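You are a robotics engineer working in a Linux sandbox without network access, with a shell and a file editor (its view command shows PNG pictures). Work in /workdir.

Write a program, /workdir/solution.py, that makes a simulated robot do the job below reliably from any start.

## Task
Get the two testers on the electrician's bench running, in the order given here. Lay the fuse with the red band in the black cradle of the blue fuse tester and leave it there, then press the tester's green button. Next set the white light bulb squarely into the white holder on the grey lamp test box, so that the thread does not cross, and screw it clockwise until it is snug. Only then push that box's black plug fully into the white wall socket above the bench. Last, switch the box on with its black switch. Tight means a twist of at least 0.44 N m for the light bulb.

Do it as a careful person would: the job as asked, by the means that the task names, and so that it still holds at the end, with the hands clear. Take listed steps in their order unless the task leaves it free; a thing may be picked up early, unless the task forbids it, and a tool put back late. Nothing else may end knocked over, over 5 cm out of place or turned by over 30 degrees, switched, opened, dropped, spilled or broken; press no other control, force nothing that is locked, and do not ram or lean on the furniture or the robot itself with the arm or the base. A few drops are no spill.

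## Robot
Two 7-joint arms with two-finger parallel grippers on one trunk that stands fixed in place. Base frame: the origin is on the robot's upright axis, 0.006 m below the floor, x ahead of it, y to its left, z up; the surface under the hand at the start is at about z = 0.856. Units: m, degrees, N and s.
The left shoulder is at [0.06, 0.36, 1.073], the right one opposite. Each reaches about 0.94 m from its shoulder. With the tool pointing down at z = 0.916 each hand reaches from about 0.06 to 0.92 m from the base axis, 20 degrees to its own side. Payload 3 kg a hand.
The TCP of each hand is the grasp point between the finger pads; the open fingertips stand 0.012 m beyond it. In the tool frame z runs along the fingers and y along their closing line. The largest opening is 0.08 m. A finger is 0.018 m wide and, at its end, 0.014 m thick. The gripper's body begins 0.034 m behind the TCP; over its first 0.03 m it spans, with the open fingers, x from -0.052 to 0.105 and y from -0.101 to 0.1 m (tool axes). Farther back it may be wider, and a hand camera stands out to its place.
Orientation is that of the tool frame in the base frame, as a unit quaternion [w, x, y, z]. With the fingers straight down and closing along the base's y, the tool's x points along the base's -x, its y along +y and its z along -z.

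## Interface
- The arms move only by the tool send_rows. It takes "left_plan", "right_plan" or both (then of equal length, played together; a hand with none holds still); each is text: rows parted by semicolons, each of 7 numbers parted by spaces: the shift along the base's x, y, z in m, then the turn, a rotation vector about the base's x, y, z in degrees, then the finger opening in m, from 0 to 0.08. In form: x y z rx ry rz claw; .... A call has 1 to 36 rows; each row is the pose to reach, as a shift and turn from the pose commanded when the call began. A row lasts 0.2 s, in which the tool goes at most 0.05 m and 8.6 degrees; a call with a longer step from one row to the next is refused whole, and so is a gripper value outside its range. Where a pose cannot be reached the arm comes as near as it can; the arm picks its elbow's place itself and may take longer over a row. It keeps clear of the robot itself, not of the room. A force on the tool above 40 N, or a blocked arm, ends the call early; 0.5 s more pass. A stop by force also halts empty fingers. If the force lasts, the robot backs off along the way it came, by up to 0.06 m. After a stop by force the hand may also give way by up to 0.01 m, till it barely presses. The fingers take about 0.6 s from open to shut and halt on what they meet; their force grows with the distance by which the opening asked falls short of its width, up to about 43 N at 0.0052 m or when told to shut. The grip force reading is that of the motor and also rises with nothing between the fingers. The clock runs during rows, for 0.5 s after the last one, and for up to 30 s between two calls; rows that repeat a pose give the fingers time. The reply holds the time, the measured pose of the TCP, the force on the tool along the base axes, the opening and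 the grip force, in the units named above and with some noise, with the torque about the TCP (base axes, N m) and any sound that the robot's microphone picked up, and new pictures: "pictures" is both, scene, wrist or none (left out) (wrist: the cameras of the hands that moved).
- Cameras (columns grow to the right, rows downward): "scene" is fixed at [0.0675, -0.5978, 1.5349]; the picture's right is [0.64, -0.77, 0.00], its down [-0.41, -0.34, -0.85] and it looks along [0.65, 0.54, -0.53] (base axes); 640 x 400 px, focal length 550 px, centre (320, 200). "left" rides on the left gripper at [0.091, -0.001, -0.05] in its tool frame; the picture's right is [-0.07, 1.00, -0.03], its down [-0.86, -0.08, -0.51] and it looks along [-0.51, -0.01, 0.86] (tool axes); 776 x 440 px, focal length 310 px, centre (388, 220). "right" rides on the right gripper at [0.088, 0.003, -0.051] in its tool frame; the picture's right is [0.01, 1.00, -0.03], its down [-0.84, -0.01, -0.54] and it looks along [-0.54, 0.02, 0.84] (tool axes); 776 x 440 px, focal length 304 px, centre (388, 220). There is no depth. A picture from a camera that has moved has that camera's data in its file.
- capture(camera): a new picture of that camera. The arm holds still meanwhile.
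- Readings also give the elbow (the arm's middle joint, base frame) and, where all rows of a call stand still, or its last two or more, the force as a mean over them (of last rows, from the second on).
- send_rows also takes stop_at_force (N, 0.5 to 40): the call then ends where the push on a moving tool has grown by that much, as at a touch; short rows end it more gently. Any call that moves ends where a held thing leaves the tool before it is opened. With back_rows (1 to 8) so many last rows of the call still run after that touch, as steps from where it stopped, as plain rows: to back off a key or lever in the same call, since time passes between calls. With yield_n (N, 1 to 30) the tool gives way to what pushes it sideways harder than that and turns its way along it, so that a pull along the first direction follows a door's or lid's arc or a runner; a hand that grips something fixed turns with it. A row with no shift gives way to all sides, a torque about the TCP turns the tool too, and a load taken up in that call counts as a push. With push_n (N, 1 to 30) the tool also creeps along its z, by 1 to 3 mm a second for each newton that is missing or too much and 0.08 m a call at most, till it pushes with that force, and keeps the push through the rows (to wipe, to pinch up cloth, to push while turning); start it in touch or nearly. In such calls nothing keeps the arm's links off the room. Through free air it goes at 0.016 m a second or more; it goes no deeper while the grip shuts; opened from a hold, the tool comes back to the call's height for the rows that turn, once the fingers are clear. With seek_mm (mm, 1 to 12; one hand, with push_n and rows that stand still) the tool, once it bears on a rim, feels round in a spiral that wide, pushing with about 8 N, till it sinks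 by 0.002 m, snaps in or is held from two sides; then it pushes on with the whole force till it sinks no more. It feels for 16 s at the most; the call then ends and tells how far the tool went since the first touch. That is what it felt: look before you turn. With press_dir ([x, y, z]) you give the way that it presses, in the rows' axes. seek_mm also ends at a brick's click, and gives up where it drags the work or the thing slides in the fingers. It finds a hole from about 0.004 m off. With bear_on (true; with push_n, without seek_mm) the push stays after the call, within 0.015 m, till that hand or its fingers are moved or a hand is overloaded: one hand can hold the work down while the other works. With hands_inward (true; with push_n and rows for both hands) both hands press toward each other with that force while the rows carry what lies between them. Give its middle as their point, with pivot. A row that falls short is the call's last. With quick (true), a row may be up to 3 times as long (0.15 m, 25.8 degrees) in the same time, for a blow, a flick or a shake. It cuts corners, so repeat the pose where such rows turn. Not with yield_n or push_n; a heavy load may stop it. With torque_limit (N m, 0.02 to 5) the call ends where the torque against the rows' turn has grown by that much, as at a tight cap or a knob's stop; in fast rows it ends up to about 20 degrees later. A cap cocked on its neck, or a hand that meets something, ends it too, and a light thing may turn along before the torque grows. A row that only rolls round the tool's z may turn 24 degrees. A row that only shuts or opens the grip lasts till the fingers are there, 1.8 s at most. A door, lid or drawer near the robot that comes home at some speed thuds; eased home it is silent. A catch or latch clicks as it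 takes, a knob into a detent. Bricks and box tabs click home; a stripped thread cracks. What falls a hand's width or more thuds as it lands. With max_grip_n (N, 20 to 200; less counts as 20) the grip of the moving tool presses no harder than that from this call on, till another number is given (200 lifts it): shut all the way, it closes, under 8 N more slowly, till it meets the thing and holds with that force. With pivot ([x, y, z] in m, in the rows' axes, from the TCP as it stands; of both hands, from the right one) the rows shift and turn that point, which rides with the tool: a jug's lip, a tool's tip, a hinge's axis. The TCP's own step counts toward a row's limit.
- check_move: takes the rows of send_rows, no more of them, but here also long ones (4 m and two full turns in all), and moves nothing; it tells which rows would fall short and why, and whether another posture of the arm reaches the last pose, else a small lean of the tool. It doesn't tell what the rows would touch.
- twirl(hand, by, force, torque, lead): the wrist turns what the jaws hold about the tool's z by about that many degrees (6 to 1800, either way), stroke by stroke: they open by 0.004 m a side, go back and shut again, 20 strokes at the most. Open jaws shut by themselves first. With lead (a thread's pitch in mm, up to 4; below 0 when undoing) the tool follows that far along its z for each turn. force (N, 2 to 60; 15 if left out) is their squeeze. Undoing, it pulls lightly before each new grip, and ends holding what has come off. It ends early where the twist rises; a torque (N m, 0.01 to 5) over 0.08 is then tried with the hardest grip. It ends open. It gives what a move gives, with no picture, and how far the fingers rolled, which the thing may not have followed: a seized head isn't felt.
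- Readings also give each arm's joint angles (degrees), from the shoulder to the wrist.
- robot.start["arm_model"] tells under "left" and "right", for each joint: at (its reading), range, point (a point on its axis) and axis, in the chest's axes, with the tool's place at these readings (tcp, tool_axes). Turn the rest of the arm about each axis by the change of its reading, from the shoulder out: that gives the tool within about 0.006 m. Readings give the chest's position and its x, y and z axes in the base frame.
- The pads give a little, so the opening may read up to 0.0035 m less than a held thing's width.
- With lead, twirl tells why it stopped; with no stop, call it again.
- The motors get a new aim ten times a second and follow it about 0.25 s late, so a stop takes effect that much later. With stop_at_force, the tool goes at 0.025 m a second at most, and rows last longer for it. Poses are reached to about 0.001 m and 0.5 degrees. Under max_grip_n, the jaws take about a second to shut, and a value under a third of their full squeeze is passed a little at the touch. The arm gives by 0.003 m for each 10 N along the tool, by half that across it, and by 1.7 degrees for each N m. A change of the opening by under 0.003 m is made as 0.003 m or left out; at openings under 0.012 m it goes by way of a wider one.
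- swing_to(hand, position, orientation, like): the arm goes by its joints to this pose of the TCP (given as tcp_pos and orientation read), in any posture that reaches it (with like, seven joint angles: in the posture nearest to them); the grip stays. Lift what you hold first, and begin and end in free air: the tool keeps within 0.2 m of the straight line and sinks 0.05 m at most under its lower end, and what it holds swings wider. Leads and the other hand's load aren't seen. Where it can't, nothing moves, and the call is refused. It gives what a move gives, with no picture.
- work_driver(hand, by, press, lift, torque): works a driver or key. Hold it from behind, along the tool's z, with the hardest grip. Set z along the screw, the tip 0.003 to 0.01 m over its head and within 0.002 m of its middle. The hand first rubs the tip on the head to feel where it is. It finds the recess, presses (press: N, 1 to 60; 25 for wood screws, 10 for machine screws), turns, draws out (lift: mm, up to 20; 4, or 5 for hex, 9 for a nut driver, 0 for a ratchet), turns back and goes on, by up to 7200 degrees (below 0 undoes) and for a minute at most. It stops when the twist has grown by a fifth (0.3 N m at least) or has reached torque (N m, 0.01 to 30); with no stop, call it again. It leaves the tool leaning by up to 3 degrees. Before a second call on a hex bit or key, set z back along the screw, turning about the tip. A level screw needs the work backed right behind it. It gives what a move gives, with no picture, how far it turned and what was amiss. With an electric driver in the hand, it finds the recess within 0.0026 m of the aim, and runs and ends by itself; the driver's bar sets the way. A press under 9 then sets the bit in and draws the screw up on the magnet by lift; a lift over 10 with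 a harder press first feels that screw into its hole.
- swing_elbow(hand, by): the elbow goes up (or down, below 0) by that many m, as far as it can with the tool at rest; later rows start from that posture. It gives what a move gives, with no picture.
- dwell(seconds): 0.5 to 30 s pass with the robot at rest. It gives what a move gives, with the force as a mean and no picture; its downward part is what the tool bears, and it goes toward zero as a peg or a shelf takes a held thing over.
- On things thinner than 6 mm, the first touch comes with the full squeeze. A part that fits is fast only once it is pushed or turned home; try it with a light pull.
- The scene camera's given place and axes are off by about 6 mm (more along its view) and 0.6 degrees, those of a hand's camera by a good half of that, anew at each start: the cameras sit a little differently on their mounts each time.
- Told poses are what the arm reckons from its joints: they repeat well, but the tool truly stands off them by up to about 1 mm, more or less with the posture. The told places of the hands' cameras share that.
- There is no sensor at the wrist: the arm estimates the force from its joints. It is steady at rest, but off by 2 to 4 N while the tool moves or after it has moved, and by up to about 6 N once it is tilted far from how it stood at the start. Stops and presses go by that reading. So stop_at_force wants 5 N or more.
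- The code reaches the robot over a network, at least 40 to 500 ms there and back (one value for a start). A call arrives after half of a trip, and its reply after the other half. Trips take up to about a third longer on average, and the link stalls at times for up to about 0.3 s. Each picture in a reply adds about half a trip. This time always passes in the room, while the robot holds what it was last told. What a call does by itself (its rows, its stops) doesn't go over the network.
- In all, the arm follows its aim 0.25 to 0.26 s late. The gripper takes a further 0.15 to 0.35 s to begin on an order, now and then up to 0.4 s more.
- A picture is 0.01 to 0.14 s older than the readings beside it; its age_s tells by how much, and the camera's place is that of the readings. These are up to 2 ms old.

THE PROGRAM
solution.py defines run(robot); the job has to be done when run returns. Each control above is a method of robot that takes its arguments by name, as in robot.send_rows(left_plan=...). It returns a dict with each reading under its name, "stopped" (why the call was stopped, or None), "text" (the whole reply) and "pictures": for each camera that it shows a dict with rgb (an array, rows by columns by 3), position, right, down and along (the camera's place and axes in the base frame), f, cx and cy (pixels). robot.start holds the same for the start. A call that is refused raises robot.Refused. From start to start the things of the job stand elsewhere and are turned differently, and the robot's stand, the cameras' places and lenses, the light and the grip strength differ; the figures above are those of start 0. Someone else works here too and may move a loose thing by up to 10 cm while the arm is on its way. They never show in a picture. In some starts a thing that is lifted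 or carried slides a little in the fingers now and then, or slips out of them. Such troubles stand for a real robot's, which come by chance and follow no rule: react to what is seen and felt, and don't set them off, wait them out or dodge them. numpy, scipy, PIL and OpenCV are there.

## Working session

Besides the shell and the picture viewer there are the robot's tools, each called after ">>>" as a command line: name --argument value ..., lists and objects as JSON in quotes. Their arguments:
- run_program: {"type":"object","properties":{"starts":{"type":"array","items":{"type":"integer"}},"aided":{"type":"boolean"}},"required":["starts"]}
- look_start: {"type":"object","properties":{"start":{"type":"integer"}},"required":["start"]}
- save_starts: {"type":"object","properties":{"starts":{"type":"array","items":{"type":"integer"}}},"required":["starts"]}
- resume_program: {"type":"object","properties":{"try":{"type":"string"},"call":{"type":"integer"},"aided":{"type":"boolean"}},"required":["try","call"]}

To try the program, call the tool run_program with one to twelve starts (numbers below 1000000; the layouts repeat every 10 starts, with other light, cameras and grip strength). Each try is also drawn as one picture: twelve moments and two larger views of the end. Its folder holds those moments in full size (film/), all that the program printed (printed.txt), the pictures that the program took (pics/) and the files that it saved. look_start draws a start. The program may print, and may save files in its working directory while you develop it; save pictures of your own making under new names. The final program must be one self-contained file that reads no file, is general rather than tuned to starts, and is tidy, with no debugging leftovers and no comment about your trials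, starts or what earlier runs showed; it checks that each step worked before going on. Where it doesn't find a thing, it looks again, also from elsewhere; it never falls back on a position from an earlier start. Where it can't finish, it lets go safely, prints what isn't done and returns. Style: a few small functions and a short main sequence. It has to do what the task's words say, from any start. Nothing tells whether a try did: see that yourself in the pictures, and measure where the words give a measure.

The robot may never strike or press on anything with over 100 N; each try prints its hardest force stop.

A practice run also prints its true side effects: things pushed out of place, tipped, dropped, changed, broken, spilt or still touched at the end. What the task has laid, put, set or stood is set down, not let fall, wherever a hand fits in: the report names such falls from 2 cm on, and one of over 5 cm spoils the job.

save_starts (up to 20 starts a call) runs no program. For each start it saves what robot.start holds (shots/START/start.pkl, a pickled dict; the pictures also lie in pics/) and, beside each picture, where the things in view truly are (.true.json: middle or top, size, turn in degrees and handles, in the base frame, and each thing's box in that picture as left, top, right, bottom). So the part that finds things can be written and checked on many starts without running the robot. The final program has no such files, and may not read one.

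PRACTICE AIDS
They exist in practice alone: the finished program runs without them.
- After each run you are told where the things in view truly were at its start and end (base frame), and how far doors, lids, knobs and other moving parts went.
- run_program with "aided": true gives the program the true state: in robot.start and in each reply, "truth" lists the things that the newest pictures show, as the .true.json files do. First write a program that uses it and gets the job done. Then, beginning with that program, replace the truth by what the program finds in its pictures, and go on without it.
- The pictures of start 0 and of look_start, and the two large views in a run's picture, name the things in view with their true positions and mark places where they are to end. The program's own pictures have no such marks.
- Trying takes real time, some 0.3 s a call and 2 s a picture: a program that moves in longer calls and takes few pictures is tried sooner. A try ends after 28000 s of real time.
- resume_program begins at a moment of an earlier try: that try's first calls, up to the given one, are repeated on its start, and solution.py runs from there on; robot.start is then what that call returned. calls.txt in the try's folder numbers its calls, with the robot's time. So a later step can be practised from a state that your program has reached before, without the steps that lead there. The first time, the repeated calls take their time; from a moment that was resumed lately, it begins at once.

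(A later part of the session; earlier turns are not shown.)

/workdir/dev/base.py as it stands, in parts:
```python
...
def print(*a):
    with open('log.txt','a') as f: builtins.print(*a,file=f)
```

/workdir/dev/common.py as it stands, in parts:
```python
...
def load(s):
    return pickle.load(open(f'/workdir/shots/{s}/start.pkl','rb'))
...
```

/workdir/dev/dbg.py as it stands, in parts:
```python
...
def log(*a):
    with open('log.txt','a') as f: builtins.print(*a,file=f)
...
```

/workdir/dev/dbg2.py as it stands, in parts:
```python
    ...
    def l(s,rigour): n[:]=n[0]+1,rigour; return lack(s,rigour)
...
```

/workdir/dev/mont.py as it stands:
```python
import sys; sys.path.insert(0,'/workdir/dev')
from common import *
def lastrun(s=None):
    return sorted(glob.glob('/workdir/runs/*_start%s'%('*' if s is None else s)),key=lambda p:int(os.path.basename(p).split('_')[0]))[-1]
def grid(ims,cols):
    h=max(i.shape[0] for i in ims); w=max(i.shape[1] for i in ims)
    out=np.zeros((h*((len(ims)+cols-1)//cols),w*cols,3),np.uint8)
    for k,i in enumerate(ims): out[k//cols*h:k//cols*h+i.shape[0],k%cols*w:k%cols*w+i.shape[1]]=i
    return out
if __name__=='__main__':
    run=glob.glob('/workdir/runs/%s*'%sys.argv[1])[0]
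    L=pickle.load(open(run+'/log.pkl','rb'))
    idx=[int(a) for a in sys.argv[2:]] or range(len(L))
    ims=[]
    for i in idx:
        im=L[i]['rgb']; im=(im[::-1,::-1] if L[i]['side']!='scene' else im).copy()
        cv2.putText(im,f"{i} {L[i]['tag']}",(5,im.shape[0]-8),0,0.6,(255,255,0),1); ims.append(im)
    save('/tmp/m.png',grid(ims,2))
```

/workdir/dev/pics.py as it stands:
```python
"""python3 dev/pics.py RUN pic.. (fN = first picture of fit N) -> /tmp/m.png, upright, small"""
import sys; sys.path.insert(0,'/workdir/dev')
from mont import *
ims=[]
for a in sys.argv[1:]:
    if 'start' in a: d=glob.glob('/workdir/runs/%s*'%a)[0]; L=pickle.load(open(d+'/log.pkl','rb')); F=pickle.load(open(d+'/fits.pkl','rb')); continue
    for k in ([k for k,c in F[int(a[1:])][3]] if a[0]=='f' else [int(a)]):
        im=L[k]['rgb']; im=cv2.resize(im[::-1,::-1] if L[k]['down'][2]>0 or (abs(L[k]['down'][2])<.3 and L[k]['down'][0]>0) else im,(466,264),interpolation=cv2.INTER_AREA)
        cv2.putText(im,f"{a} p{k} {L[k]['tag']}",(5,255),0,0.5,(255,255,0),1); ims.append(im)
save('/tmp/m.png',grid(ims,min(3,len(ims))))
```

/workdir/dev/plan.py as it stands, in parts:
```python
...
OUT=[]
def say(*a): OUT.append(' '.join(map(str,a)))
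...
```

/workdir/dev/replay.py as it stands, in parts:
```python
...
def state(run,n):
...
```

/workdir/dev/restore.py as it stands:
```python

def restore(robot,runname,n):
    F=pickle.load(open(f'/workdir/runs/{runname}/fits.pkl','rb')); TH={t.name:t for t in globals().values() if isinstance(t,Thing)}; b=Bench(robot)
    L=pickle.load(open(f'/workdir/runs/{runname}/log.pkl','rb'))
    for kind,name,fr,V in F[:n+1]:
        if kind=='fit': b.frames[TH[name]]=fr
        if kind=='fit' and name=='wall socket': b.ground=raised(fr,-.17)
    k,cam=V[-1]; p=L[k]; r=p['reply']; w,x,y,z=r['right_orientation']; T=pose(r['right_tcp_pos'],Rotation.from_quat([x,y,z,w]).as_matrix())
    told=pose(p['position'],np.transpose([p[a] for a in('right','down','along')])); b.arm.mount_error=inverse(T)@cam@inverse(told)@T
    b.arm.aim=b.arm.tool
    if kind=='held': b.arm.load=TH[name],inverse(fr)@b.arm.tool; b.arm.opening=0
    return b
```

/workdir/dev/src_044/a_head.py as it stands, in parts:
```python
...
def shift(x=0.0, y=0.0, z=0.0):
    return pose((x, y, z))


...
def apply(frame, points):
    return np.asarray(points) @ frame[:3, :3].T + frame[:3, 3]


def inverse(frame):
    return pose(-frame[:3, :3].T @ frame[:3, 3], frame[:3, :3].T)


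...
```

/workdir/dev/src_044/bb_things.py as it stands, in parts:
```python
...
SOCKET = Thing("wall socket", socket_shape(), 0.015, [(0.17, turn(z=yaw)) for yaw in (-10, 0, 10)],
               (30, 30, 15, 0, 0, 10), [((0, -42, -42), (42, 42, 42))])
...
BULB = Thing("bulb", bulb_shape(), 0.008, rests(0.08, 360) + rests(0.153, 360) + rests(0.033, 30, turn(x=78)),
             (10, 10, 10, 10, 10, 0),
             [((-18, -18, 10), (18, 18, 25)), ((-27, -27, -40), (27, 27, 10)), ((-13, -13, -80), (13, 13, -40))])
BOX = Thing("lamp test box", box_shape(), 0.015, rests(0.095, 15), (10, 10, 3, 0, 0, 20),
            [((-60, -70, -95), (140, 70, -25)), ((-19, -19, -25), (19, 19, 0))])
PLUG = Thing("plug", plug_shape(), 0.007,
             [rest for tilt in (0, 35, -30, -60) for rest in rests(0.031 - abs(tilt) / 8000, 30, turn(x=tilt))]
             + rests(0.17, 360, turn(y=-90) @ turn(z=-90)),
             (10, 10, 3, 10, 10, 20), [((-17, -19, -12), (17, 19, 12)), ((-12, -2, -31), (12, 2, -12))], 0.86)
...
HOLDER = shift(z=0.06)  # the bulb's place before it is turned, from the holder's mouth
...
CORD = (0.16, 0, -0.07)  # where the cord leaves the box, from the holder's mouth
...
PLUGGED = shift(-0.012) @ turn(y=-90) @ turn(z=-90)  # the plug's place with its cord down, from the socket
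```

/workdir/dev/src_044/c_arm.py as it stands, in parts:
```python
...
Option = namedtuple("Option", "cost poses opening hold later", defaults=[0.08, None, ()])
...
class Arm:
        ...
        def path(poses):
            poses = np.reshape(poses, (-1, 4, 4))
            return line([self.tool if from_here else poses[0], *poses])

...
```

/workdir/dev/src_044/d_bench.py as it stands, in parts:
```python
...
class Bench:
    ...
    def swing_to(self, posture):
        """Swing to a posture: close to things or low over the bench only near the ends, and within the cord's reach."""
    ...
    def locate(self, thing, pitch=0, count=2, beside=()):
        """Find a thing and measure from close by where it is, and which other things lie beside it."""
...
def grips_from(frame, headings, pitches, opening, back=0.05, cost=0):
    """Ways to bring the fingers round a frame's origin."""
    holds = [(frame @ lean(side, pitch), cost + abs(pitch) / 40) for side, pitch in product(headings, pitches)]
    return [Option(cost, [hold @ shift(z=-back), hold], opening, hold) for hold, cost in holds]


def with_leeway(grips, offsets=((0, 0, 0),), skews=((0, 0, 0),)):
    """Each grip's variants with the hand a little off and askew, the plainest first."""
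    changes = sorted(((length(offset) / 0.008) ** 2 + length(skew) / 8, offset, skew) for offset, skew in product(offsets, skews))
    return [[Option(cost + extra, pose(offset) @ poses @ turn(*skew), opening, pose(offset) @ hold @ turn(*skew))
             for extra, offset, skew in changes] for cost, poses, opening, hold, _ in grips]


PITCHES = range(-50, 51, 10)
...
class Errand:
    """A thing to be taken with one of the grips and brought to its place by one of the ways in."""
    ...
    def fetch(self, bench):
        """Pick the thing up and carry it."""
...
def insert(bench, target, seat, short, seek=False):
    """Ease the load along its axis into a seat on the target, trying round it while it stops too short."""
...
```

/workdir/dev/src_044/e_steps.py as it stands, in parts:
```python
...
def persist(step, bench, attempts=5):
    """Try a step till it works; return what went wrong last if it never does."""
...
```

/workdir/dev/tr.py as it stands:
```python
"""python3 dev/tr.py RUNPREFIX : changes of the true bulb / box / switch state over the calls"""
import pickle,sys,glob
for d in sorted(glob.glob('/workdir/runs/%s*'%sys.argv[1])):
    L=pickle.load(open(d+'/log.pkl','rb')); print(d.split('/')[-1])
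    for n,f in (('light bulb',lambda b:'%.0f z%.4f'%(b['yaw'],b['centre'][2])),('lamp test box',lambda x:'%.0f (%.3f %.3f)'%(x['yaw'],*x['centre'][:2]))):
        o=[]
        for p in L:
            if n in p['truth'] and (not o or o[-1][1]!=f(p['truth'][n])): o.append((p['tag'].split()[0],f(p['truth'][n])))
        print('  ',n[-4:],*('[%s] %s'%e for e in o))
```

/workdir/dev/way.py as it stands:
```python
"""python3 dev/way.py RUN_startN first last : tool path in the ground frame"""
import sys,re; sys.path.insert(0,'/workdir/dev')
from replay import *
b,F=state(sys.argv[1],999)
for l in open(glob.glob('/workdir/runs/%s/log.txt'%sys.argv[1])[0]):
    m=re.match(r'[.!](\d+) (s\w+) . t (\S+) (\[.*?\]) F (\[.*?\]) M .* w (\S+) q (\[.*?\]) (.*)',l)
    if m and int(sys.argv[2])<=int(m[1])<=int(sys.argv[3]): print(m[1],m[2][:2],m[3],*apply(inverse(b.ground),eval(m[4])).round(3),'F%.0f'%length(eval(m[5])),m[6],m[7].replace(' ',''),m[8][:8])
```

```bash
cd /workdir && python3 dev/pics.py 044_start7 43 45 47 49 50 52; grep -A3 -E "^.(208|209) " runs/044_start7/log.txt | cut -c1-170 | head -6; A='## plug_in' W=150 dev/lg 044_start2 'FAILED|chose|fit plug' | head -14;  A='## plug_in' W=150 dev/lg 044_start16 'FAILED|chose|fit plug|slide|route|##' | head -24; python3 dev/way.py 044_start16 172 182
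```

```text
.208 send_rows r t 377.7 [0.8818, -0.3231, 0.8803] F [-0.6, -3.5, 6.3] M [0.01, 0.07, 0.09] w 0.05 q [0, 54, 3, 71, 6, 34, -31]  {'stop_at_force': 9}  
.209 send_rows r t 380.1 [0.8821, -0.3229, 0.8836] F [-2.7, -0.9, 10.9] M [-0.05, -0.19, 0.09] w 0.0049 q [0, 54, 4, 72, 6, 34, -31]    
.210 send_rows r t 381.3 [0.8825, -0.3223, 0.8896] F [0.2, 0.1, 2.2] M [-0.13, -0.12, 0.01] w 0.0 q [0, 53, 3, 71, 6, 35, -31]    
.211 picture 50
#! FAILED the plug is not in the hand
=== 044_start2
#28 [156] fit plug sup 0.77 ev 175 err [-0.5 -0.4 -0.5] yaw -141 tilt 0.4 (true -141 1)
# chose cost 0.0 -51/0/-0.0 -> -81/0/-0.0 gap 54 54 open 0.050
# chose cost 0.0 -81/0/0.0 -> -81/0/0.0 gap 54 open 0.046
#32 [180] fit plug sup 0.77 ev 188 err [-0.5 -0.3 -0.6] yaw -151 tilt 1.5 (true -151 2)
#33 [189] fit plug sup 0.78 ev 195 err [-0.6 -0.1 -0.3] yaw -151 tilt 1.6 (true -151 2)
# chose cost 0.0 119/2/0.0 -> 59/0/-0.0 gap 49 51 open 0.050
# chose cost 0.0 59/0/0.0 -> 59/0/0.0 gap 51 open 0.046
#37 [215] fit plug sup 0.75 ev 181 err [-1.1 -0.5 -0.8] yaw -151 tilt 12.6 (true -151 12)
# chose cost 0.4 119/3/-0.0 -> -151/10/0.2 gap 51 57 open 0.050
# chose cost 0.0 -151/10/0.2 -> -151/10/0.2 gap 57 open 0.046
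#41 [241] fit plug sup 0.75 ev 184 err [0.1 -0.1 -0.9] yaw -173 tilt 3.0 (true -173 4)
# chose cost 0.5 92/18/0.3 -> -6/70/-0.9 gap 45 6 open 0.050
# chose cost 0.0 -6/70/-0.9 -> -6/70/-0.9 gap 6 open 0.046
=== 044_start16
## plug_in call 144 cpu 38
#28 [152] fit plug sup 0.66 ev 137 err [-0.1 -1.2 -0.7] yaw -91 tilt 4.0 (true -90 1)
# chose cost 1.8 94/10/0.0 -> 11/90/-1.0 gap 7 9 open 0.050
# slide [0.7 1. -1.4] [-2.9 1.5 0.1] w 0.0388
# chose cost 0.0 8/92/-1.0 -> 8/92/-1.0 gap 7 open 0.049
# slide [0.1 0.1 0.1] [-0. 0.2 -0.] w 0.0386
# slide [0.1 0. 0.1] [-0. 0.2 -0.] w 0.0386
# slide [0.4 0.2 -1.2] [-2.9 2.2 -0.3] w 0.0377
#! FAILED the right hand finds no clear way
#35 [188] fit plug sup 0.75 ev 178 err [-0. -0.8 -0.2] yaw -89 tilt 89.8 (true -90 89)
# chose cost 0.5 18/80/-0.5 -> 18/80/-0.5 gap 23 open 0.000
#37 [204] fit plug sup 0.76 ev 178 err [0.5 -1. -0.9] yaw -93 tilt 89.8 (true -92 90)
## switch_on call 204 cpu 48
# chose cost 3.9 29/20/-0.3 -> 15/20/-0.3 gap 21 open 0.080
# chose cost 0.4 80/55/0.8 -> 80/19/0.3 gap 5 open 0.030
172 se 321.4 -0.027 -0.001 0.171 F5 0.0382 [-15,20,6,119,159,52,-168]  {'stop_
173 se 330.4 -0.02 -0.001 0.171 F4 0.0377 [-14,21,5,118,160,52,-168]  {'push_
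175 se 336.7 -0.016 -0.001 0.171 F29 0.0366 [-12,21,4,117,165,50,-171]  {'push_
176 se 339.3 -0.015 -0.001 0.171 F5 0.0365 [-12,21,5,116,165,47,-172]  {'push_
177 se 341.8 -0.016 -0.0 0.171 F6 0.0522 [-14,21,6,116,165,47,-173]    
178 se 346.6 -0.053 -0.006 0.169 F5 0.0526 [-47,20,39,124,163,48,-182]  {'stop_
179 sw 348.4 -0.045 -0.002 0.198 F4 0.0526 [-41,18,31,122,146,50,-166] dq 3.1  
180 sw 350.2 -0.043 0.039 0.234 F2 0.0526 [-35,16,25,114,103,51,-128] dq 1.2  
181 sw 352.1 -0.054 0.031 0.252 F3 0.0526 [-30,14,20,107,60,51,-89] dq 2.2  
182 sw 353.9 -0.057 -0.029 0.291 F2 0.0526 [-22,11,11,100,18,52,-50] dq 2.4  
```

View /tmp/m.png

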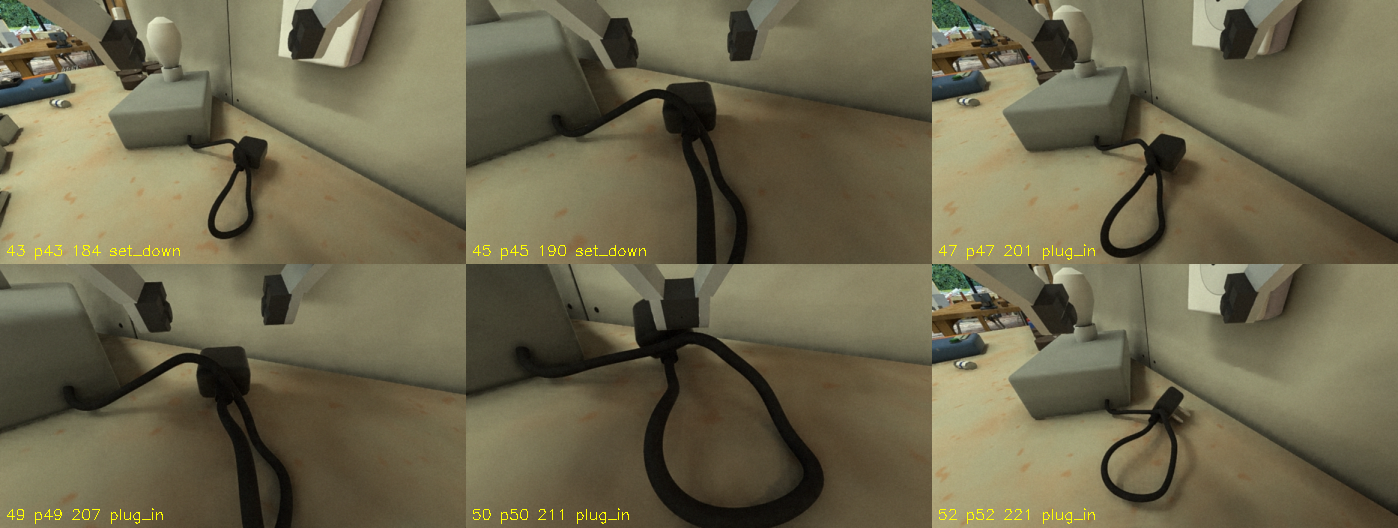

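```bash
cd /workdir && cat dev/x_seek.py | head -20; cat dev/dbg2.py | head -70; grep -n "def between\|def line\|def lean\|def heading" -A9 dev/src/a_head.py
```

```text
def run(robot):
    arm=Arm(robot,'right'); arm.opening=0
    d=apply(turn(z=-3),(1,0,0)); start=arm.aim
    def tell(w):
        robot.capture(camera='right'); t=TRUTH['lamp test box plug']; s=TRUTH['lamp test box socket']
        log('#',w,(apply(turn(z=3),np.subtract(t['centre'],s['centre']))*1000).round(1),t['yaw'],t.get('tilt'),'tool',(place(arm.tool-start)*1000).round(1))
    r=robot.send_rows(right_plan='0 0 0 0 0 0 0;0 0 0 0 0 0 0',push_n=30,seek_mm=6,press_dir=d.tolist()); arm.read(r,UPRIGHT); tell('seek')
    if 'snap' not in arm.sounds:
        rows=';'.join('0 0 0 0 %f %f 0'%(2.5*np.cos(a),2.5*np.sin(a)) for a in np.arange(24)*np.pi/6)
        r=robot.send_rows(right_plan=rows+';0 0 0 0 0 0 0',push_n=30,press_dir=d.tolist(),pivot=(0.025*d).tolist()); arm.read(r,UPRIGHT); tell('wiggle')
    if 'snap' not in arm.sounds:
        arm.feel(pose(0.03*d)@arm.tool,39); tell('push')

# ---- more debug hooks: errors against the truth
def _true(name):
    T=TRUTH
    try:
        if name.endswith(' fuse'): t=T[name]; return np.array(t['centre']),t
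        if name=='fuse tester': t=T['fuse cradle']; return apply(pose(t['top'])@turn(z=t['yaw']+90),(.085,-.046,.008)),t
        if name=='bulb': t=T['light bulb']; return np.array(t['centre']),t
        if name=='lamp test box': t=T['lamp test box']; return apply(pose(t['centre'])@turn(z=t['yaw']),(-.04,0,.0475)),t
        if name=='plug': t=T['lamp test box plug']; return np.array(t['centre']),t
        if name=='wall socket': t=T['lamp test box socket']; return apply(pose(t['centre'])@turn(z=t['yaw']+90),(-.011,0,0)),t
    except KeyError: pass
    return None,None
def _err(thing,F):
    p,t=_true(thing.name); c=apply(F,{'bulb':(0,0,-.0265),'plug':(0,0,-.0095)}.get(thing.name,(0,0,0)))
    s='yaw %.0f tilt %.1f'%(heading(F[:,0]),angle(F[:3,2],(0,0,1)))
    return f'{c.round(3)} {s}' if p is None else f'err {((c-p)*1000).round(1)} {s} (true {t["yaw"]:.0f} {t.get("tilt")})'
FITS=[]; _last=[None]
def _wrap(owner,name,after=None,before=None):
    f=owner[name] if isinstance(owner,dict) else getattr(owner,name)
    def g(*a,**k):
        if before: before(*a,**k)
        r=f(*a,**k)
        if after: after(r,*a,**k)
        return r
    g.__name__=f.__name__; g.__doc__=f.__doc__
    if isinstance(owner,dict): owner[name]=g
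    else: setattr(owner,name,g)
_G=globals()
def _m(): m=_last[0]; return 'sup %.2f ev %.0f'%(m.support,m.evidence)
def _note(kind,thing,F,n=1):
    FITS.append((kind,thing.name,F,[(len(LOG)-n+i,_cams[len(LOG)-n+i]) for i in range(n)])); log(f'#{len(FITS)-1} [{SPY.n}]',kind,thing.name,_m(),_err(thing,F))
_cams={}
def _tool(T): return 'head %.0f lean %.0f xz %.1f'%(heading(T[:,2]) if T[2,2]>-.999 else heading(-T[:,0]),angle(T[:3,2],(0,0,-1)),T[2,0])
_wrap(Arm,'picture',lambda v,a:_cams.__setitem__(len(LOG)-1,v.camera))
_wrap(Shape,'fit',lambda r,*a,**k:_last.__setitem__(0,r))
_wrap(_G,'best_of',lambda r,*a:_last.__setitem__(0,r))
_wrap(Arm,'calibrate',lambda r,a:log('# calib',a.side,_m(),(place(a.mount_error)*1000).round(1)))
_wrap(Thing,'fit',lambda r,t,v,g:_note('fit',t,r.frame,len(v)))
_confirm=Bench.confirm
def _c(b,t,v):
    try: return _confirm(b,t,v)
    finally: _note('confirm',t,_last[0].frame)
Bench.confirm=_c
_grip=[None]
def _held(r,arm):
    t,grip=arm.load[0],_grip[0]; _last[0]=r[0]
    _note('held',t,_last[0].frame); mv,sp=difference(inverse(grip),inverse(arm.tool)@_last[0].frame); log('#    slide',(mv*1000).round(1),sp.round(1),'w',arm.width)
_wrap(_G,'check_load',_held,lambda arm:_grip.__setitem__(0,arm.load[1]))
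_wrap(_G,'twist',lambda r,*a:log('# twisted %.0f'%r))
def _glow(r,v,m):
    l=v.sample(v.project(m+lathe([(0.014,-0.005),(0.014,0.012)]))[None])[0]@LIGHT; l=l[np.isfinite(l)]; log('# glows',r,len(l),'%.2f %.3f'%(l.mean(),l.std()/l.mean()))
_wrap(View,'glows',_glow)
def _chosen(r,arm,options,blocks,*a,**k):
    o=r[0]
    if len(o.poses)>1 and 'patience' not in k: log('# chose','cost %.1f'%o.cost,_tool(o.poses[1]),'->',_tool([*o.poses,*o.later][-1]),'gap',*('%.0f'%(1000*hand_clearance(line([P[0],*P]),o.opening,blocks)) for P in(o.poses,o.later) if len(P)),'open %.3f'%o.opening)
_wrap(Arm,'choose',_chosen)
for _n in ('find_the_bench','lay_the_fuse','press_the_button','fit_the_bulb','make_room_at_the_box','set_down','plug_in','switch_on'):
    if _n in _G: _wrap(_G,_n,before=lambda *a,_n=_n,**k:(log('##',_n,'call',SPY.n,'cpu %.0f'%time.process_time()),setattr(SPY,'tag',_n)))
STEPS=[_G[s.__name__] for s in STEPS]
_route=Arm.route
def _r(arm,goal,lack):
    n=[0,1]
    def l(s,rigour): n[:]=n[0]+1,rigour; return lack(s,rigour)
    S=_route(arm,goal,l)
    if n[1]<.7: log('# route',n[0],'rigour %.2f'%n[1],len(S))
    return S
Arm.route=_r
_quiet=[0]
_wrap(Bench,'allows',lambda r,*a:(_quiet.__setitem__(0,0),log('. allows',r)),lambda *a:_quiet.__setitem__(0,1))
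45:def lean(heading, pitch=0.0, roll=0.0):
46-    """The tool pointing down, its fingers raised by pitch toward the heading."""
47-    return turn(z=heading) @ turn(y=180 - pitch) @ turn(z=roll)
48-
49-
50-def place(frame):
51-    return frame[..., :3, 3]
52-
53-
54:def heading(vector):
55-    return np.degrees(np.arctan2(vector[1], vector[0]))
56-
57-
58-def apply(frame, points):
59-    return np.asarray(points) @ frame[:3, :3].T + frame[:3, 3]
60-
61-
62-def inverse(frame):
63-    return pose(-frame[:3, :3].T @ frame[:3, 3], frame[:3, :3].T)
--
79:def line(poses, step=0.03, degrees=8.0):
80-    """Closely spaced poses along straight lines through the given ones, the first left out."""
81-    path = []
82-    for start, end in zip(poses, poses[1:]):
83-        move, spin = difference(start, end)
84-        count = int(max(length(move) / step, length(spin) / degrees)) + 1
85-        path += [pose(place(start) + part * move, (turn(*part * spin) @ start)[:3, :3])
86-                 for part in np.arange(1, count + 1) / count]
87-    return path
88-
```

```bash
cd /workdir && cat > dev/x_far.py <<'E'

SIDE_GRIPS = with_leeway(grips_from(shift(y=0.012,z=0.004), (90, 270), range(-60, 61, 10), 0.056))
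def run(robot):
    b=restore(robot,RUN,FIT); b.frames[BULB]=b.frames[BOX]@HOLDER
    b.locate(BOX,20)
    for s in (plug_in,switch_on):
        if persist(s,b,2): break
E
echo "RUN,FIT='044_start7',32" > /tmp/p.py; dev/mk dev/restore.py /tmp/p.py dev/x_far.py && tail -25 dev/dbg.py
```

```text
    def keep(s,c,p):
        e=dict(p); e.update(side=c,tag=f'{s.n} {s.tag}',truth=dict(TRUTH),reply={k:v for k,v in s.last.items() if k not in('pictures','truth','text')}); LOG.append(e)
    def __getattr__(s,name):
        def call(**kw):
            s.n+=1
            try: r=getattr(s.r,name)(**kw)
            except s.Refused as e: log(s.n,name,'REFUSED',e,kw if name!='send_rows' else ''); raise
            s.truth(r)
            if 't' in r: s.last=r
            for c,p in r.get('pictures',{}).items(): s.keep(c,p); log(f'.{s.n} picture {len(LOG)-1}')
            if 't' in r:
                side=kw.get('hand') or ('left' if 'left_plan' in kw else 'right')
                q=np.array(r[side+'_joint angles'])
                lim={k:v for k,v in kw.items() if k not in('left_plan','right_plan','hand','position','orientation','like')}
                log(('!' if r['stopped'] or r.get('heard') else '.')+str(s.n),name,side[0],'t',r['t'],r[side+'_tcp_pos'],'F',r[side+'_contact_force'],'M',r[side+'_moment'],'w',r[side+'_gripper_width'],'q',q.round().astype(int).tolist(),
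                    'dq %.1f'%np.abs(q-kw['like']).max() if 'like' in kw else '',lim or '',r.get('heard',''),(r['stopped'] or '')[:130])
            return r
        return call
_run=run
def run(robot):
    global SPY
    SPY=Spy(robot); t=time.process_time()
    try: _run(SPY)
    finally:
        pickle.dump(LOG,open('log.pkl','wb')); log('cpu',round(time.process_time()-t),'pictures',len(LOG))
```

>>> resume_program --try "044_start7" --call 187 --aided true

```text
start 7: the program ran to its end; ended at 511 s after 94 calls; force stops 1, the hardest at 51 N; side effects: lamp tester cord is still touched; test bulb does not stay where it was left; lamp tester does not stay where it was left; picture: runs/045_start7/film.png
truly, at the start (base frame, m): red fuse middle [0.395, 0.271, 0.851], turned 54.0 degrees; fuse cradle top [0.497, 0.288, 0.883], turned -86.0 degrees; fuse test button middle [0.585, 0.249, 0.887], slid to -0.0 (shut 0.0, open 0.004); lamp test box middle [0.842, -0.09, 0.889], turned -117.0 degrees; lamp test box plug middle [0.917, -0.258, 0.865], turned -13.0 degrees; lamp test box socket middle [0.963, -0.324, 1.012], turned -85.0 degrees; lamp test switch middle [0.746, -0.098, 0.871], turned to -0.0 degrees (shut 0.0, open 50.0); links packet middle [0.801, 0.366, 1.297], turned -89.0 degrees; lugs packet middle [0.801, 0.366, 1.362], turned -89.0 degrees; links drawer middle [0.818, 0.367, 1.299], slid to 0.0251 (shut 0.0, open 0.128); lugs drawer middle [0.818, 0.367, 1.364], slid to 0.0251 (shut 0.0, open 0.128); grommets packet middle [0.801, 0.366, 1.427], turned -89.0 degrees; tails drawer middle [0.851, 0.269, 1.299], slid to 0.0 (shut 0.0, open 0.128); chocs drawer middle [0.851, 0.269, 1.364], slid to 0.0 (shut 0.0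, open 0.128); buttons drawer middle [0.851, 0.269, 1.234], slid to 0.0 (shut 0.0, open 0.128); grommets drawer middle [0.818, 0.367, 1.429], slid to 0.0252 (shut 0.0, open 0.128)
truly, at the end (base frame, m): red fuse middle [0.494, 0.288, 0.892], turned 98.0 degrees; fuse cradle top [0.497, 0.288, 0.883], turned -86.0 degrees; fuse test button middle [0.585, 0.249, 0.887], slid to -0.0 (shut 0.0, open 0.004); lamp test box middle [0.88, -0.165, 0.921], turned -102.0 degrees; lamp test box plug middle [0.939, -0.326, 1.011], turned -83.0 degrees; lamp test box socket middle [0.963, -0.324, 1.012], turned -85.0 degrees; lamp test switch middle [0.789, -0.2, 0.921], turned to -0.0 degrees (shut 0.0, open 50.0); lamp test box cord middle [0.926, -0.312, 0.978]; light bulb middle [0.894, -0.101, 0.98], turned 95.0 degrees; markers drawer middle [0.882, -0.13, 1.234], slid to -0.0 (shut 0.0, open 0.128); saddles drawer middle [0.882, -0.13, 1.299], slid to -0.0 (shut 0.0, open 0.128); lock rings drawer middle [0.875, -0.03, 1.234], slid to 0.0 (shut 0.0, open 0.128); double socket plate middle [0.561, -0.254, 0.855], turned -84.0 degrees; double socket plate middle [0.56, -0.253, 0.846], turned -87.0 degrees; earths drawer middle [0.857, -0.132, 1.364], slid to 0.0255 (shut 0.0, open 0.128); crimps drawer middle [0.875, -0.03, 1.299], slid to 0.0 (shut 0.0, open 0.128)
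truly, parts that move: fuse test button slides from 0 (shut) to 4 (open) mm: -0 at the start, -0 to 2.7 on the way, -0 at the end; lamp test switch turns from 0 (shut) to 50 (open) degrees: -0 at the start, -0 to -0 on the way, -0 at the end; links drawer slides from 0 (shut) to 128 (open) mm: 25.1 at the start, 25.1 to 25.1 on the way, 25.1 at the end; lugs drawer slides from 0 (shut) to 128 (open) mm: 25.1 at the start, 25.1 to 25.1 on the way, 25.1 at the end; tails drawer slides from 0 (shut) to 128 (open) mm: 0 at the start, 0 to 0 on the way, 0 at the end; chocs drawer slides from 0 (shut) to 128 (open) mm: 0 at the start, 0 to 0 on the way, 0 at the end; buttons drawer slides from 0 (shut) to 128 (open) mm: 0 at the start, 0 to 0 on the way, 0 at the end; grommets drawer slides from 0 (shut) to 128 (open) mm: 25.2 at the start, 25.2 to 25.2 on the way, 25.2 at the end
```

```bash
cd /workdir && W=150 dev/lg 045 '^[!]|FAILED|chose|slide|route|fit plug' | head -40; python3 dev/tr.py 045 | grep box; python3 - <<'E'
import pickle
L=pickle.load(open('runs/045_start7/log.pkl','rb'))
print([(k,l['tag'].split()[0]) for k,l in enumerate(L)])
E
python3 dev/pics.py 045_start7 5 6 7 8 9 10 11 12 13
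```

```text
=== 045_start7
#1 [23] fit plug sup 0.70 ev 146 err [-0.5 0.1 -1.3] yaw -59 tilt 3.2 (true -59 2)
# chose cost 1.2 27/17/-0.3 -> 61/20/-0.3 gap 11 51 open 0.050
!27 r t 387.2 [0.8695, -0.3252, 0.8987] F [-1.0, -1.2, 2.2] M [-0.03, 0.0, 0.11] w 0.0496 {'force': 9} 
#! FAILED something is in the way of the plug
#3 [40] fit plug sup 0.72 ev 155 err [-0. 0.6 -1.9] yaw -64 tilt 1.9 (true -63 3)
# chose cost 5.1 -25/12/-0.2 -> 6/10/-0.2 gap 29 43 open 0.068
# slide [-0.1 0.8 -0.5] [-0.3 -0.2 0.1] w 0.0538
# chose cost 0.0 5/10/-0.2 -> 5/10/-0.2 gap 42 open 0.064
# slide [-0.2 -0.1 0.] [-0.2 -0.1 0.1] w 0.0538
!52 r t 433.7 [0.792, -0.3902, 0.8759] F [-0.5, 1.0, 2.6] M [-0.04, -0.11, 0.19] w 0.0538 {'force': 6} 
#7 [64] fit plug sup 0.70 ev 155 err [0.3 0.3 -1.1] yaw -56 tilt 32.7 (true -57 32)
# chose cost 1.6 -43/33/0.1 -> 5/100/1.0 gap 11 39 open 0.056
# slide [-0.1 0. -0.1] [0. 0. -0.] w 0.0359
# chose cost 0.0 5/100/1.0 -> 5/100/1.0 gap 39 open 0.046
# slide [0. 0.2 0.1] [-0. 0. -0.] w 0.0359
# slide [-0.1 0.2 -0.1] [-0. 0. 0.] w 0.0359
!88 r t 487.1 [0.9231, -0.3272, 1.0225] F [-3.1, 0.3, -4.6] M [-0.12, 0.5, 0.28] w 0.0359 {'force': 6} 
!89 r t 495.2 [0.9306, -0.3268, 1.0236] F [-1.3, 0.5, -6.1] M [-0.06, 0.26, 0.19] w 0.0359 {'push_n': 12, 'seek_mm': 6} 
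# slide [-0. 0.1 0.] [0. 0. 0.] w 0.0359
!94 r t 511.1 [0.9062, -0.3372, 1.0181] F [4.3, -2.8, -2.3] M [-0.01, 0.52, -0.02] w 0.0515 
#! FAILED the right hand was stopped on its way
    box [0] -118 (0.840 -0.118) [51] -119 (0.838 -0.125) [85] -104 (0.878 -0.160) [86] -104 (0.878 -0.161) [90] -100 (0.884 -0.160)
[(0, '0'), (1, '8'), (2, '12'), (3, '16'), (4, '20'), (5, '23'), (6, '26'), (7, '33'), (8, '37'), (9, '40'), (10, '44'), (11, '48'), (12, '51'), (13, '57'), (14, '61'), (15, '64'), (16, '69'), (17, '73'), (18, '85'), (19, '86'), (20, '90')]
```

View /tmp/m.png

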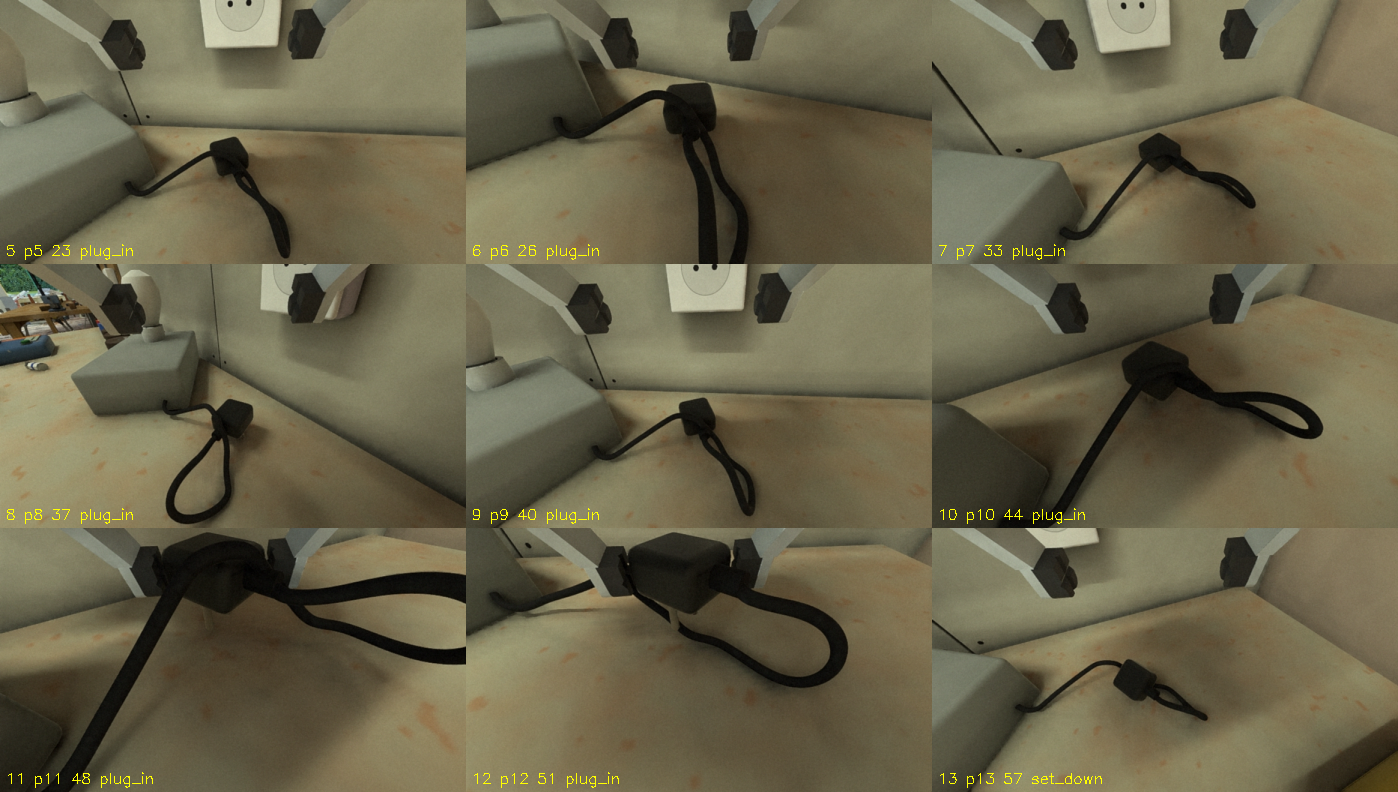

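```bash
cd /workdir && python3 dev/pics.py 045_start7 14 15 16 17 18 20; grep -E "^.(7[4-9]|8[0-9]|9[0-4]) s" runs/045_start7/log.txt | sed 's/ M \[[^]]*\]//' | cut -c1-140
```

```text
.74 swing_to r t 470.4 [0.8259, -0.3744, 0.8906] F [-3.0, 1.7, -1.6] w 0.0359 q [6, 43, -6, 90, -59, 33, -153] dq 0.2   
.75 swing_to r t 471.7 [0.8381, -0.3903, 0.9003] F [-1.9, 2.3, -2.7] w 0.0359 q [12, 44, -14, 88, -67, 32, -132] dq 1.6   
.76 swing_to r t 473.0 [0.8524, -0.4013, 0.9176] F [-2.5, 3.0, -2.4] w 0.0359 q [16, 46, -18, 86, -78, 34, -111] dq 0.3   
.77 swing_to r t 474.3 [0.8616, -0.405, 0.9243] F [-2.6, -2.1, -3.3] w 0.0359 q [20, 48, -24, 84, -88, 34, -90] dq 1.0   
.78 swing_to r t 475.6 [0.871, -0.4022, 0.938] F [-3.7, -1.9, -5.5] w 0.0359 q [24, 50, -30, 84, -97, 33, -68] dq 1.9   
.79 swing_to r t 476.9 [0.8821, -0.3932, 0.9587] F [-5.9, -4.5, -4.1] w 0.0359 q [29, 53, -37, 82, -108, 33, -45] dq 3.1   
.80 swing_to r t 478.2 [0.8942, -0.374, 0.9854] F [-3.4, -3.4, -3.8] w 0.0359 q [34, 55, -43, 81, -116, 35, -24] dq 2.5   
.81 swing_to r t 479.5 [0.8984, -0.37, 0.9889] F [-2.5, -0.5, -6.6] w 0.0359 q [40, 61, -51, 81, -127, 36, -1] dq 0.7   
.82 swing_to r t 480.9 [0.9023, -0.3558, 1.0027] F [-0.4, -0.3, -6.7] w 0.0359 q [43, 65, -57, 82, -140, 38, 21] dq 1.5   
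.83 swing_to r t 482.0 [0.9058, -0.3474, 1.0119] F [-1.6, -1.4, -6.6] w 0.0359 q [46, 69, -63, 82, -150, 40, 35] dq 2.1   
.84 swing_to r t 483.1 [0.9084, -0.3274, 1.0234] F [-0.6, -0.8, -5.1] w 0.0359 q [49, 74, -69, 83, -161, 42, 50] dq 2.2   
.87 send_rows r t 484.7 [0.9108, -0.3283, 1.0233] F [-1.7, -0.7, -4.6] w 0.0359 q [49, 74, -69, 82, -161, 42, 49]    
!88 send_rows r t 487.1 [0.9231, -0.3272, 1.0225] F [-3.1, 0.3, -4.6] w 0.0359 q [46, 75, -68, 78, -161, 41, 49]  {'stop_at_force': 6}  stop
!89 send_rows r t 495.2 [0.9306, -0.3268, 1.0236] F [-1.3, 0.5, -6.1] w 0.0359 q [44, 74, -67, 75, -164, 38, 49]  {'push_n': 12, 'press_dir'
.91 send_rows r t 501.2 [0.9325, -0.326, 1.0238] F [-26.8, 0.3, -2.5] w 0.0359 q [46, 83, -77, 72, -160, 34, 58]  {'push_n': 30, 'press_dir'
.92 send_rows r t 506.9 [0.9372, -0.3259, 1.0245] F [-27.8, 1.0, -1.3] w 0.0359 q [46, 94, -89, 69, -154, 30, 69]  {'push_n': 30, 'press_dir
.93 send_rows r t 509.5 [0.937, -0.3287, 1.0228] F [0.1, -4.4, -5.0] w 0.0515 q [46, 94, -89, 69, -155, 30, 69]    
!94 send_rows r t 511.1 [0.9062, -0.3372, 1.0181] F [4.3, -2.8, -2.3] w 0.0515 q [52, 85, -80, 81, -158, 35, 61]    stopped in row 5 (right 
```

View /tmp/m.png

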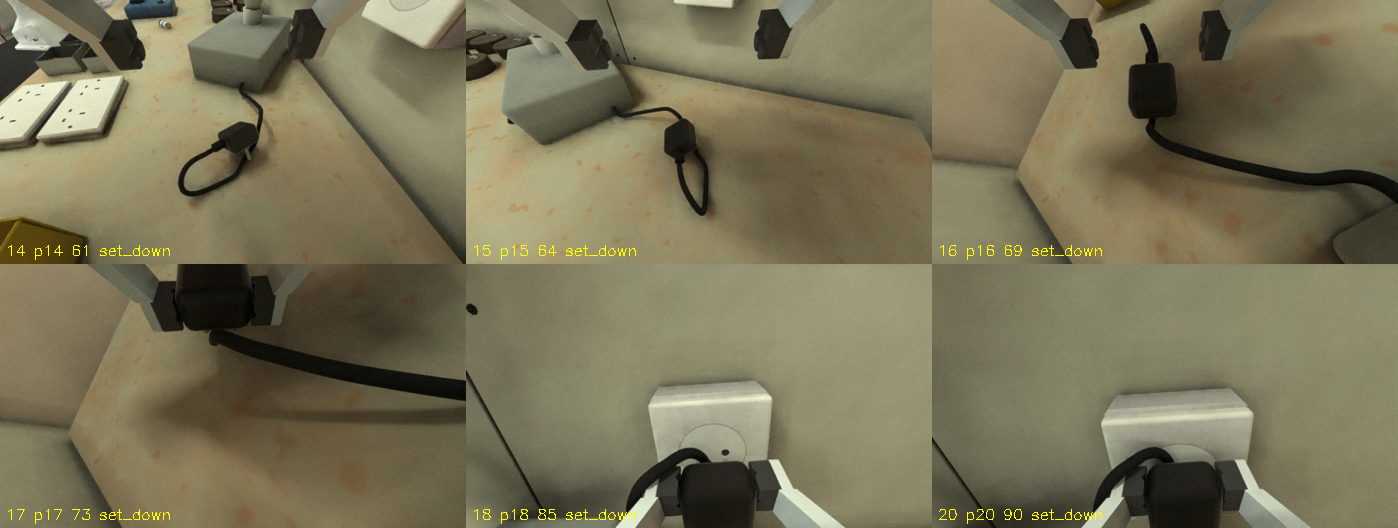

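```bash
cd /workdir && python3 dev/way.py 042_start14 111 126; python3 dev/way.py 041_start4 115 126; python3 - <<'E'
import sys; sys.path.insert(0,'/workdir/dev')
from replay import *
SK=[*product((0, -7, 7), [0], (0, -10, 10)), (-14, 0, 0), (14, 0, 0)]
for run,n in (('042_start7',11),('041_start7',11),('043_start7',12),('042_start7',13),('044_start7',32),('041_start4',11),('042_start14',11)):
  for H in ((40,220),(140,320)):
    G=with_leeway(grips_from(shift(z=0.004), H, PITCHES, 0.068, cost=2.5),[(0, 0, 0), (0, 0, 0.007)],[(a,0,0) for a in (0,7,-7,14,-14)])
    b,F=state(run,n); b.frames[BULB]=b.frames[BOX]@HOLDER; b.arm.robot.w=.054; b.arm.robot.swing_to('right',0,0,np.degrees(b.arm.joints)); OUT.clear()
    try: Errand(PLUG, G, [Option(0, b.frames[SOCKET] @ PLUGGED @ [shift(z=0.028), shift(z=0.005)])]).fetch(b)
    except Failed as e: say(e)
    print(run,n,H,G[0][0].hold[:2,1].round(1),apply(inverse(b.frames[PLUG])@b.frames[BOX],CORD).round(2),*OUT)
E
```

```text
112 se 246.8 -0.026 0.058 0.032 F2 0.0679 [1,52,6,73,0,34,34]  {'stop_
113 se 248.6 -0.025 0.058 0.033 F2 0.0538 [1,52,6,73,0,33,34]    
114 se 250.1 -0.025 0.057 0.044 F3 0.0538 [1,51,6,74,0,34,34]    
116 sw 253.4 -0.047 0.075 0.04 F3 0.0452 [9,46,-3,83,25,28,36] dq 0.5  
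117 sw 255.0 -0.073 0.057 0.046 F5 0.0359 [17,42,-12,92,49,22,39] dq 1.4  
118 sw 256.2 -0.076 0.028 0.052 F4 0.0355 [18,41,-14,94,57,20,48] dq 0.9  
119 sw 257.6 -0.065 -0.028 0.07 F2 0.0355 [20,43,-20,92,64,15,61] dq 1.5  
120 sw 258.9 -0.052 -0.033 0.066 F3 0.0359 [29,50,-31,87,79,11,60] dq 0.9  
121 sw 260.3 -0.039 -0.02 0.084 F3 0.0359 [36,56,-39,83,91,5,60] dq 3.0  
122 sw 261.7 -0.043 -0.025 0.11 F2 0.0355 [43,61,-48,81,108,1,59] dq 2.6  
123 sw 263.0 -0.049 -0.013 0.149 F2 0.0355 [50,67,-59,79,121,-3,63] dq 1.1  
124 sw 264.2 -0.044 0.001 0.17 F3 0.0355 [52,68,-62,78,125,-4,63] dq 1.6  
126 se 269.1 -0.053 0.002 0.189 F3 0.0355 [40,42,-42,88,116,10,87]    
115 se 264.9 -0.023 0.057 0.032 F4 0.0539 [4,70,0,44,10,45,24]    
116 se 266.6 -0.023 0.056 0.044 F1 0.0539 [4,68,0,44,10,46,24]    
118 sw 269.5 -0.017 0.069 0.037 F3 0.0539 [10,66,-8,51,23,35,30] dq 0.4  
119 sw 271.1 -0.013 0.056 0.044 F4 0.0539 [17,65,-19,58,38,25,35] dq 0.8  
120 sw 272.8 -0.012 0.081 0.053 F4 0.0539 [24,66,-23,62,49,13,55] dq 0.5  
121 sw 274.4 -0.019 0.094 0.069 F3 0.0539 [31,67,-29,65,62,2,76] dq 0.9  
122 sw 275.7 -0.026 0.078 0.068 F5 0.0539 [32,67,-30,66,64,0,81] dq 0.3  
123 sw 277.2 -0.051 -0.019 0.137 F7 0.0539 [35,67,-41,72,73,-12,99] dq 5.3  
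124 sw 278.4 -0.044 -0.0 0.168 F6 0.0539 [37,67,-44,71,74,-13,101] dq 4.4  
126 se 280.9 -0.042 -0.005 0.167 F6 0.0539 [39,70,-50,70,80,-9,101]    
042_start7 11 (40, 220) [-0.6  0.8] [-0.14  0.02  0.02] [c6.5 37/33/+0.5>-2/113/+0.6 gap5/7 o68 0s] <L774 r0.88 s7 d11 4s>
042_start7 11 (140, 320) [-0.6 -0.8] [-0.14  0.02  0.02] [c5.8 36/25/+0.0>3/107/+0.6 gap6/28 o68 0s] <L170 r1.00 s5 d7 0s>
041_start7 11 (40, 220) [-0.6  0.8] [-0.13  0.02  0.03] the right hand finds no clear way
041_start7 11 (140, 320) [-0.6 -0.8] [-0.13  0.02  0.03] [c5.8 33/27/+0.0>3/107/+0.6 gap11/28 o68 0s] <L221 r1.00 s6 d7 1s>
043_start7 12 (40, 220) [-0.6  0.8] [-0.13  0.02  0.03] [c5.8 40/26/+0.4>7/107/+0.6 gap4/29 o68 0s] <L894 r0.88 s6 d11 5s>
043_start7 12 (140, 320) [-0.6 -0.8] [-0.13  0.02  0.03] [c3.9 -23/36/+0.5>-15/83/-0.6 gap4/20 o68 0s] <L67 r1.00 s5 d6 0s>
042_start7 13 (40, 220) [-0.6  0.8] [-0.13  0.04 -0.01] the right hand finds no clear way
042_start7 13 (140, 320) [-0.6 -0.8] [-0.13  0.04 -0.01] the right hand finds no clear way
044_start7 32 (40, 220) [-0.6  0.8] [-0.15 -0.01 -0.  ] [c3.9 -26/29/+0.5>-19/109/+0.6 gap8/33 o68 0s] <L83 r1.00 s4 d6 0s>
044_start7 32 (140, 320) [-0.6 -0.8] [-0.15 -0.01 -0.  ] [c4.6 83/37/+0.6>38/114/+0.5 gap8/13 o68 0s] <L173 r1.00 s6 d5 0s>
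041_start4 11 (40, 220) [-0.6  0.8] [-0.11  0.19 -0.08] the right hand finds no clear way
041_start4 11 (140, 320) [-0.6 -0.8] [-0.11  0.19 -0.08] [c3.2 24/23/-0.3>-17/71/+0.6 gap6/33 o68 0s] <L217 r1.00 s7 d5 0s>
042_start14 11 (40, 220) [-0.6  0.8] [-0.13  0.18 -0.08] the right hand finds no clear way
042_start14 11 (140, 320) [-0.6 -0.8] [-0.13  0.18 -0.08] [c4.1 27/27/-0.3>-23/77/+0.6 gap13/18 o68 0s] <L524 r0.88 s5 d6 2s>
```

```bash
cd /workdir && cat > dev/x_far.py <<'E'

SIDE_GRIPS = with_leeway(grips_from(shift(z=0.004), (40,220), PITCHES, 0.068),[(0, 0, 0), (0, 0, 0.007)],[(a,0,0) for a in (0,7,-7)])
def run(robot):
    b=restore(robot,RUN,FIT); b.frames[BULB]=b.locate(BOX,20)@HOLDER
    for s in (plug_in,switch_on):
        if persist(s,b,2): break
E
dev/mk dev/restore.py /tmp/p.py dev/x_far.py
```

```text
(no output)
```

>>> resume_program --try "044_start7" --call 187 --aided true

```text
start 7: the program ran to its end; ended at 509 s after 106 calls; force stops 0; side effects: none; picture: runs/046_start7/film.png
truly, at the start (base frame, m): red fuse middle [0.395, 0.271, 0.851], turned 54.0 degrees; fuse cradle top [0.497, 0.288, 0.883], turned -86.0 degrees; fuse test button middle [0.585, 0.249, 0.887], slid to -0.0 (shut 0.0, open 0.004); lamp test box middle [0.842, -0.09, 0.889], turned -117.0 degrees; lamp test box plug middle [0.917, -0.258, 0.865], turned -13.0 degrees; lamp test box socket middle [0.963, -0.324, 1.012], turned -85.0 degrees; lamp test switch middle [0.746, -0.098, 0.871], turned to -0.0 degrees (shut 0.0, open 50.0); links packet middle [0.801, 0.366, 1.297], turned -89.0 degrees; lugs packet middle [0.801, 0.366, 1.362], turned -89.0 degrees; links drawer middle [0.818, 0.367, 1.299], slid to 0.0251 (shut 0.0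, open 0.128); lugs drawer middle [0.818, 0.367, 1.364], slid to 0.0251 (shut 0.0, open 0.128); grommets packet middle [0.801, 0.366, 1.427], turned -89.0 degrees; tails drawer middle [0.851, 0.269, 1.299], slid to 0.0 (shut 0.0, open 0.128); chocs drawer middle [0.851, 0.269, 1.364], slid to 0.0 (shut 0.0, open 0.128); buttons drawer middle [0.851, 0.269, 1.234], slid to 0.0 (shut 0.0, open 0.128); grommets drawer middle [0.818, 0.367, 1.429], slid to 0.0252 (shut 0.0, open 0.128)
truly, at the end (base frame, m): red fuse middle [0.494, 0.288, 0.892], turned 98.0 degrees; fuse cradle top [0.497, 0.288, 0.883], turned -86.0 degrees; fuse test button middle [0.585, 0.249, 0.887], slid to -0.0 (shut 0.0, open 0.004); lamp test box middle [0.849, -0.116, 0.889], turned -114.0 degrees; lamp test box plug middle [0.949, -0.325, 1.012], turned -85.0 degrees; lamp test box socket middle [0.963, -0.324, 1.012], turned -85.0 degrees; lamp test switch middle [0.754, -0.128, 0.882], turned to 50.0 degrees (shut 0.0, open 50.0); markers drawer middle [0.882, -0.13, 1.234], slid to -0.0 (shut 0.0, open 0.128); light bulb middle [0.865, -0.08, 0.967], turned 82.0 degrees; lamp test box cord middle [0.901, -0.302, 0.918]; saddles drawer middle [0.882, -0.13, 1.299], slid to -0.0 (shut 0.0, open 0.128); lock rings drawer middle [0.875, -0.03, 1.234], slid to 0.0 (shut 0.0, open 0.128); crimps drawer middle [0.875, -0.03, 1.299], slid to 0.0 (shut 0.0, open 0.128); earths drawer middle [0.857, -0.132, 1.364], slid to 0.0255 (shut 0.0, open 0.128); bushes packet middle [0.824, 0.067, 1.232], turned -89.0 degrees; bushes drawer middle [0.841, 0.068, 1.234], slid to 0.0253 (shut 0.0, open 0.128)
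truly, parts that move: fuse test button slides from 0 (shut) to 4 (open) mm: -0 at the start, -0 to -0 on the way, -0 at the end; lamp test switch turns from 0 (shut) to 50 (open) degrees: -0 at the start, -0 to 50 on the way, 50 at the end; links drawer slides from 0 (shut) to 128 (open) mm: 25.1 at the start, 25.1 to 25.1 on the way, 25.1 at the end; lugs drawer slides from 0 (shut) to 128 (open) mm: 25.1 at the start, 25.1 to 25.1 on the way, 25.1 at the end; tails drawer slides from 0 (shut) to 128 (open) mm: 0 at the start, 0 to 0 on the way, 0 at the end; chocs drawer slides from 0 (shut) to 128 (open) mm: 0 at the start, 0 to 0 on the way, 0 at the end; buttons drawer slides from 0 (shut) to 128 (open) mm: 0 at the start, 0 to 0 on the way, 0 at the end; grommets drawer slides from 0 (shut) to 128 (open) mm: 25.2 at the start, 25.2 to 25.2 on the way, 25.2 at the end
```

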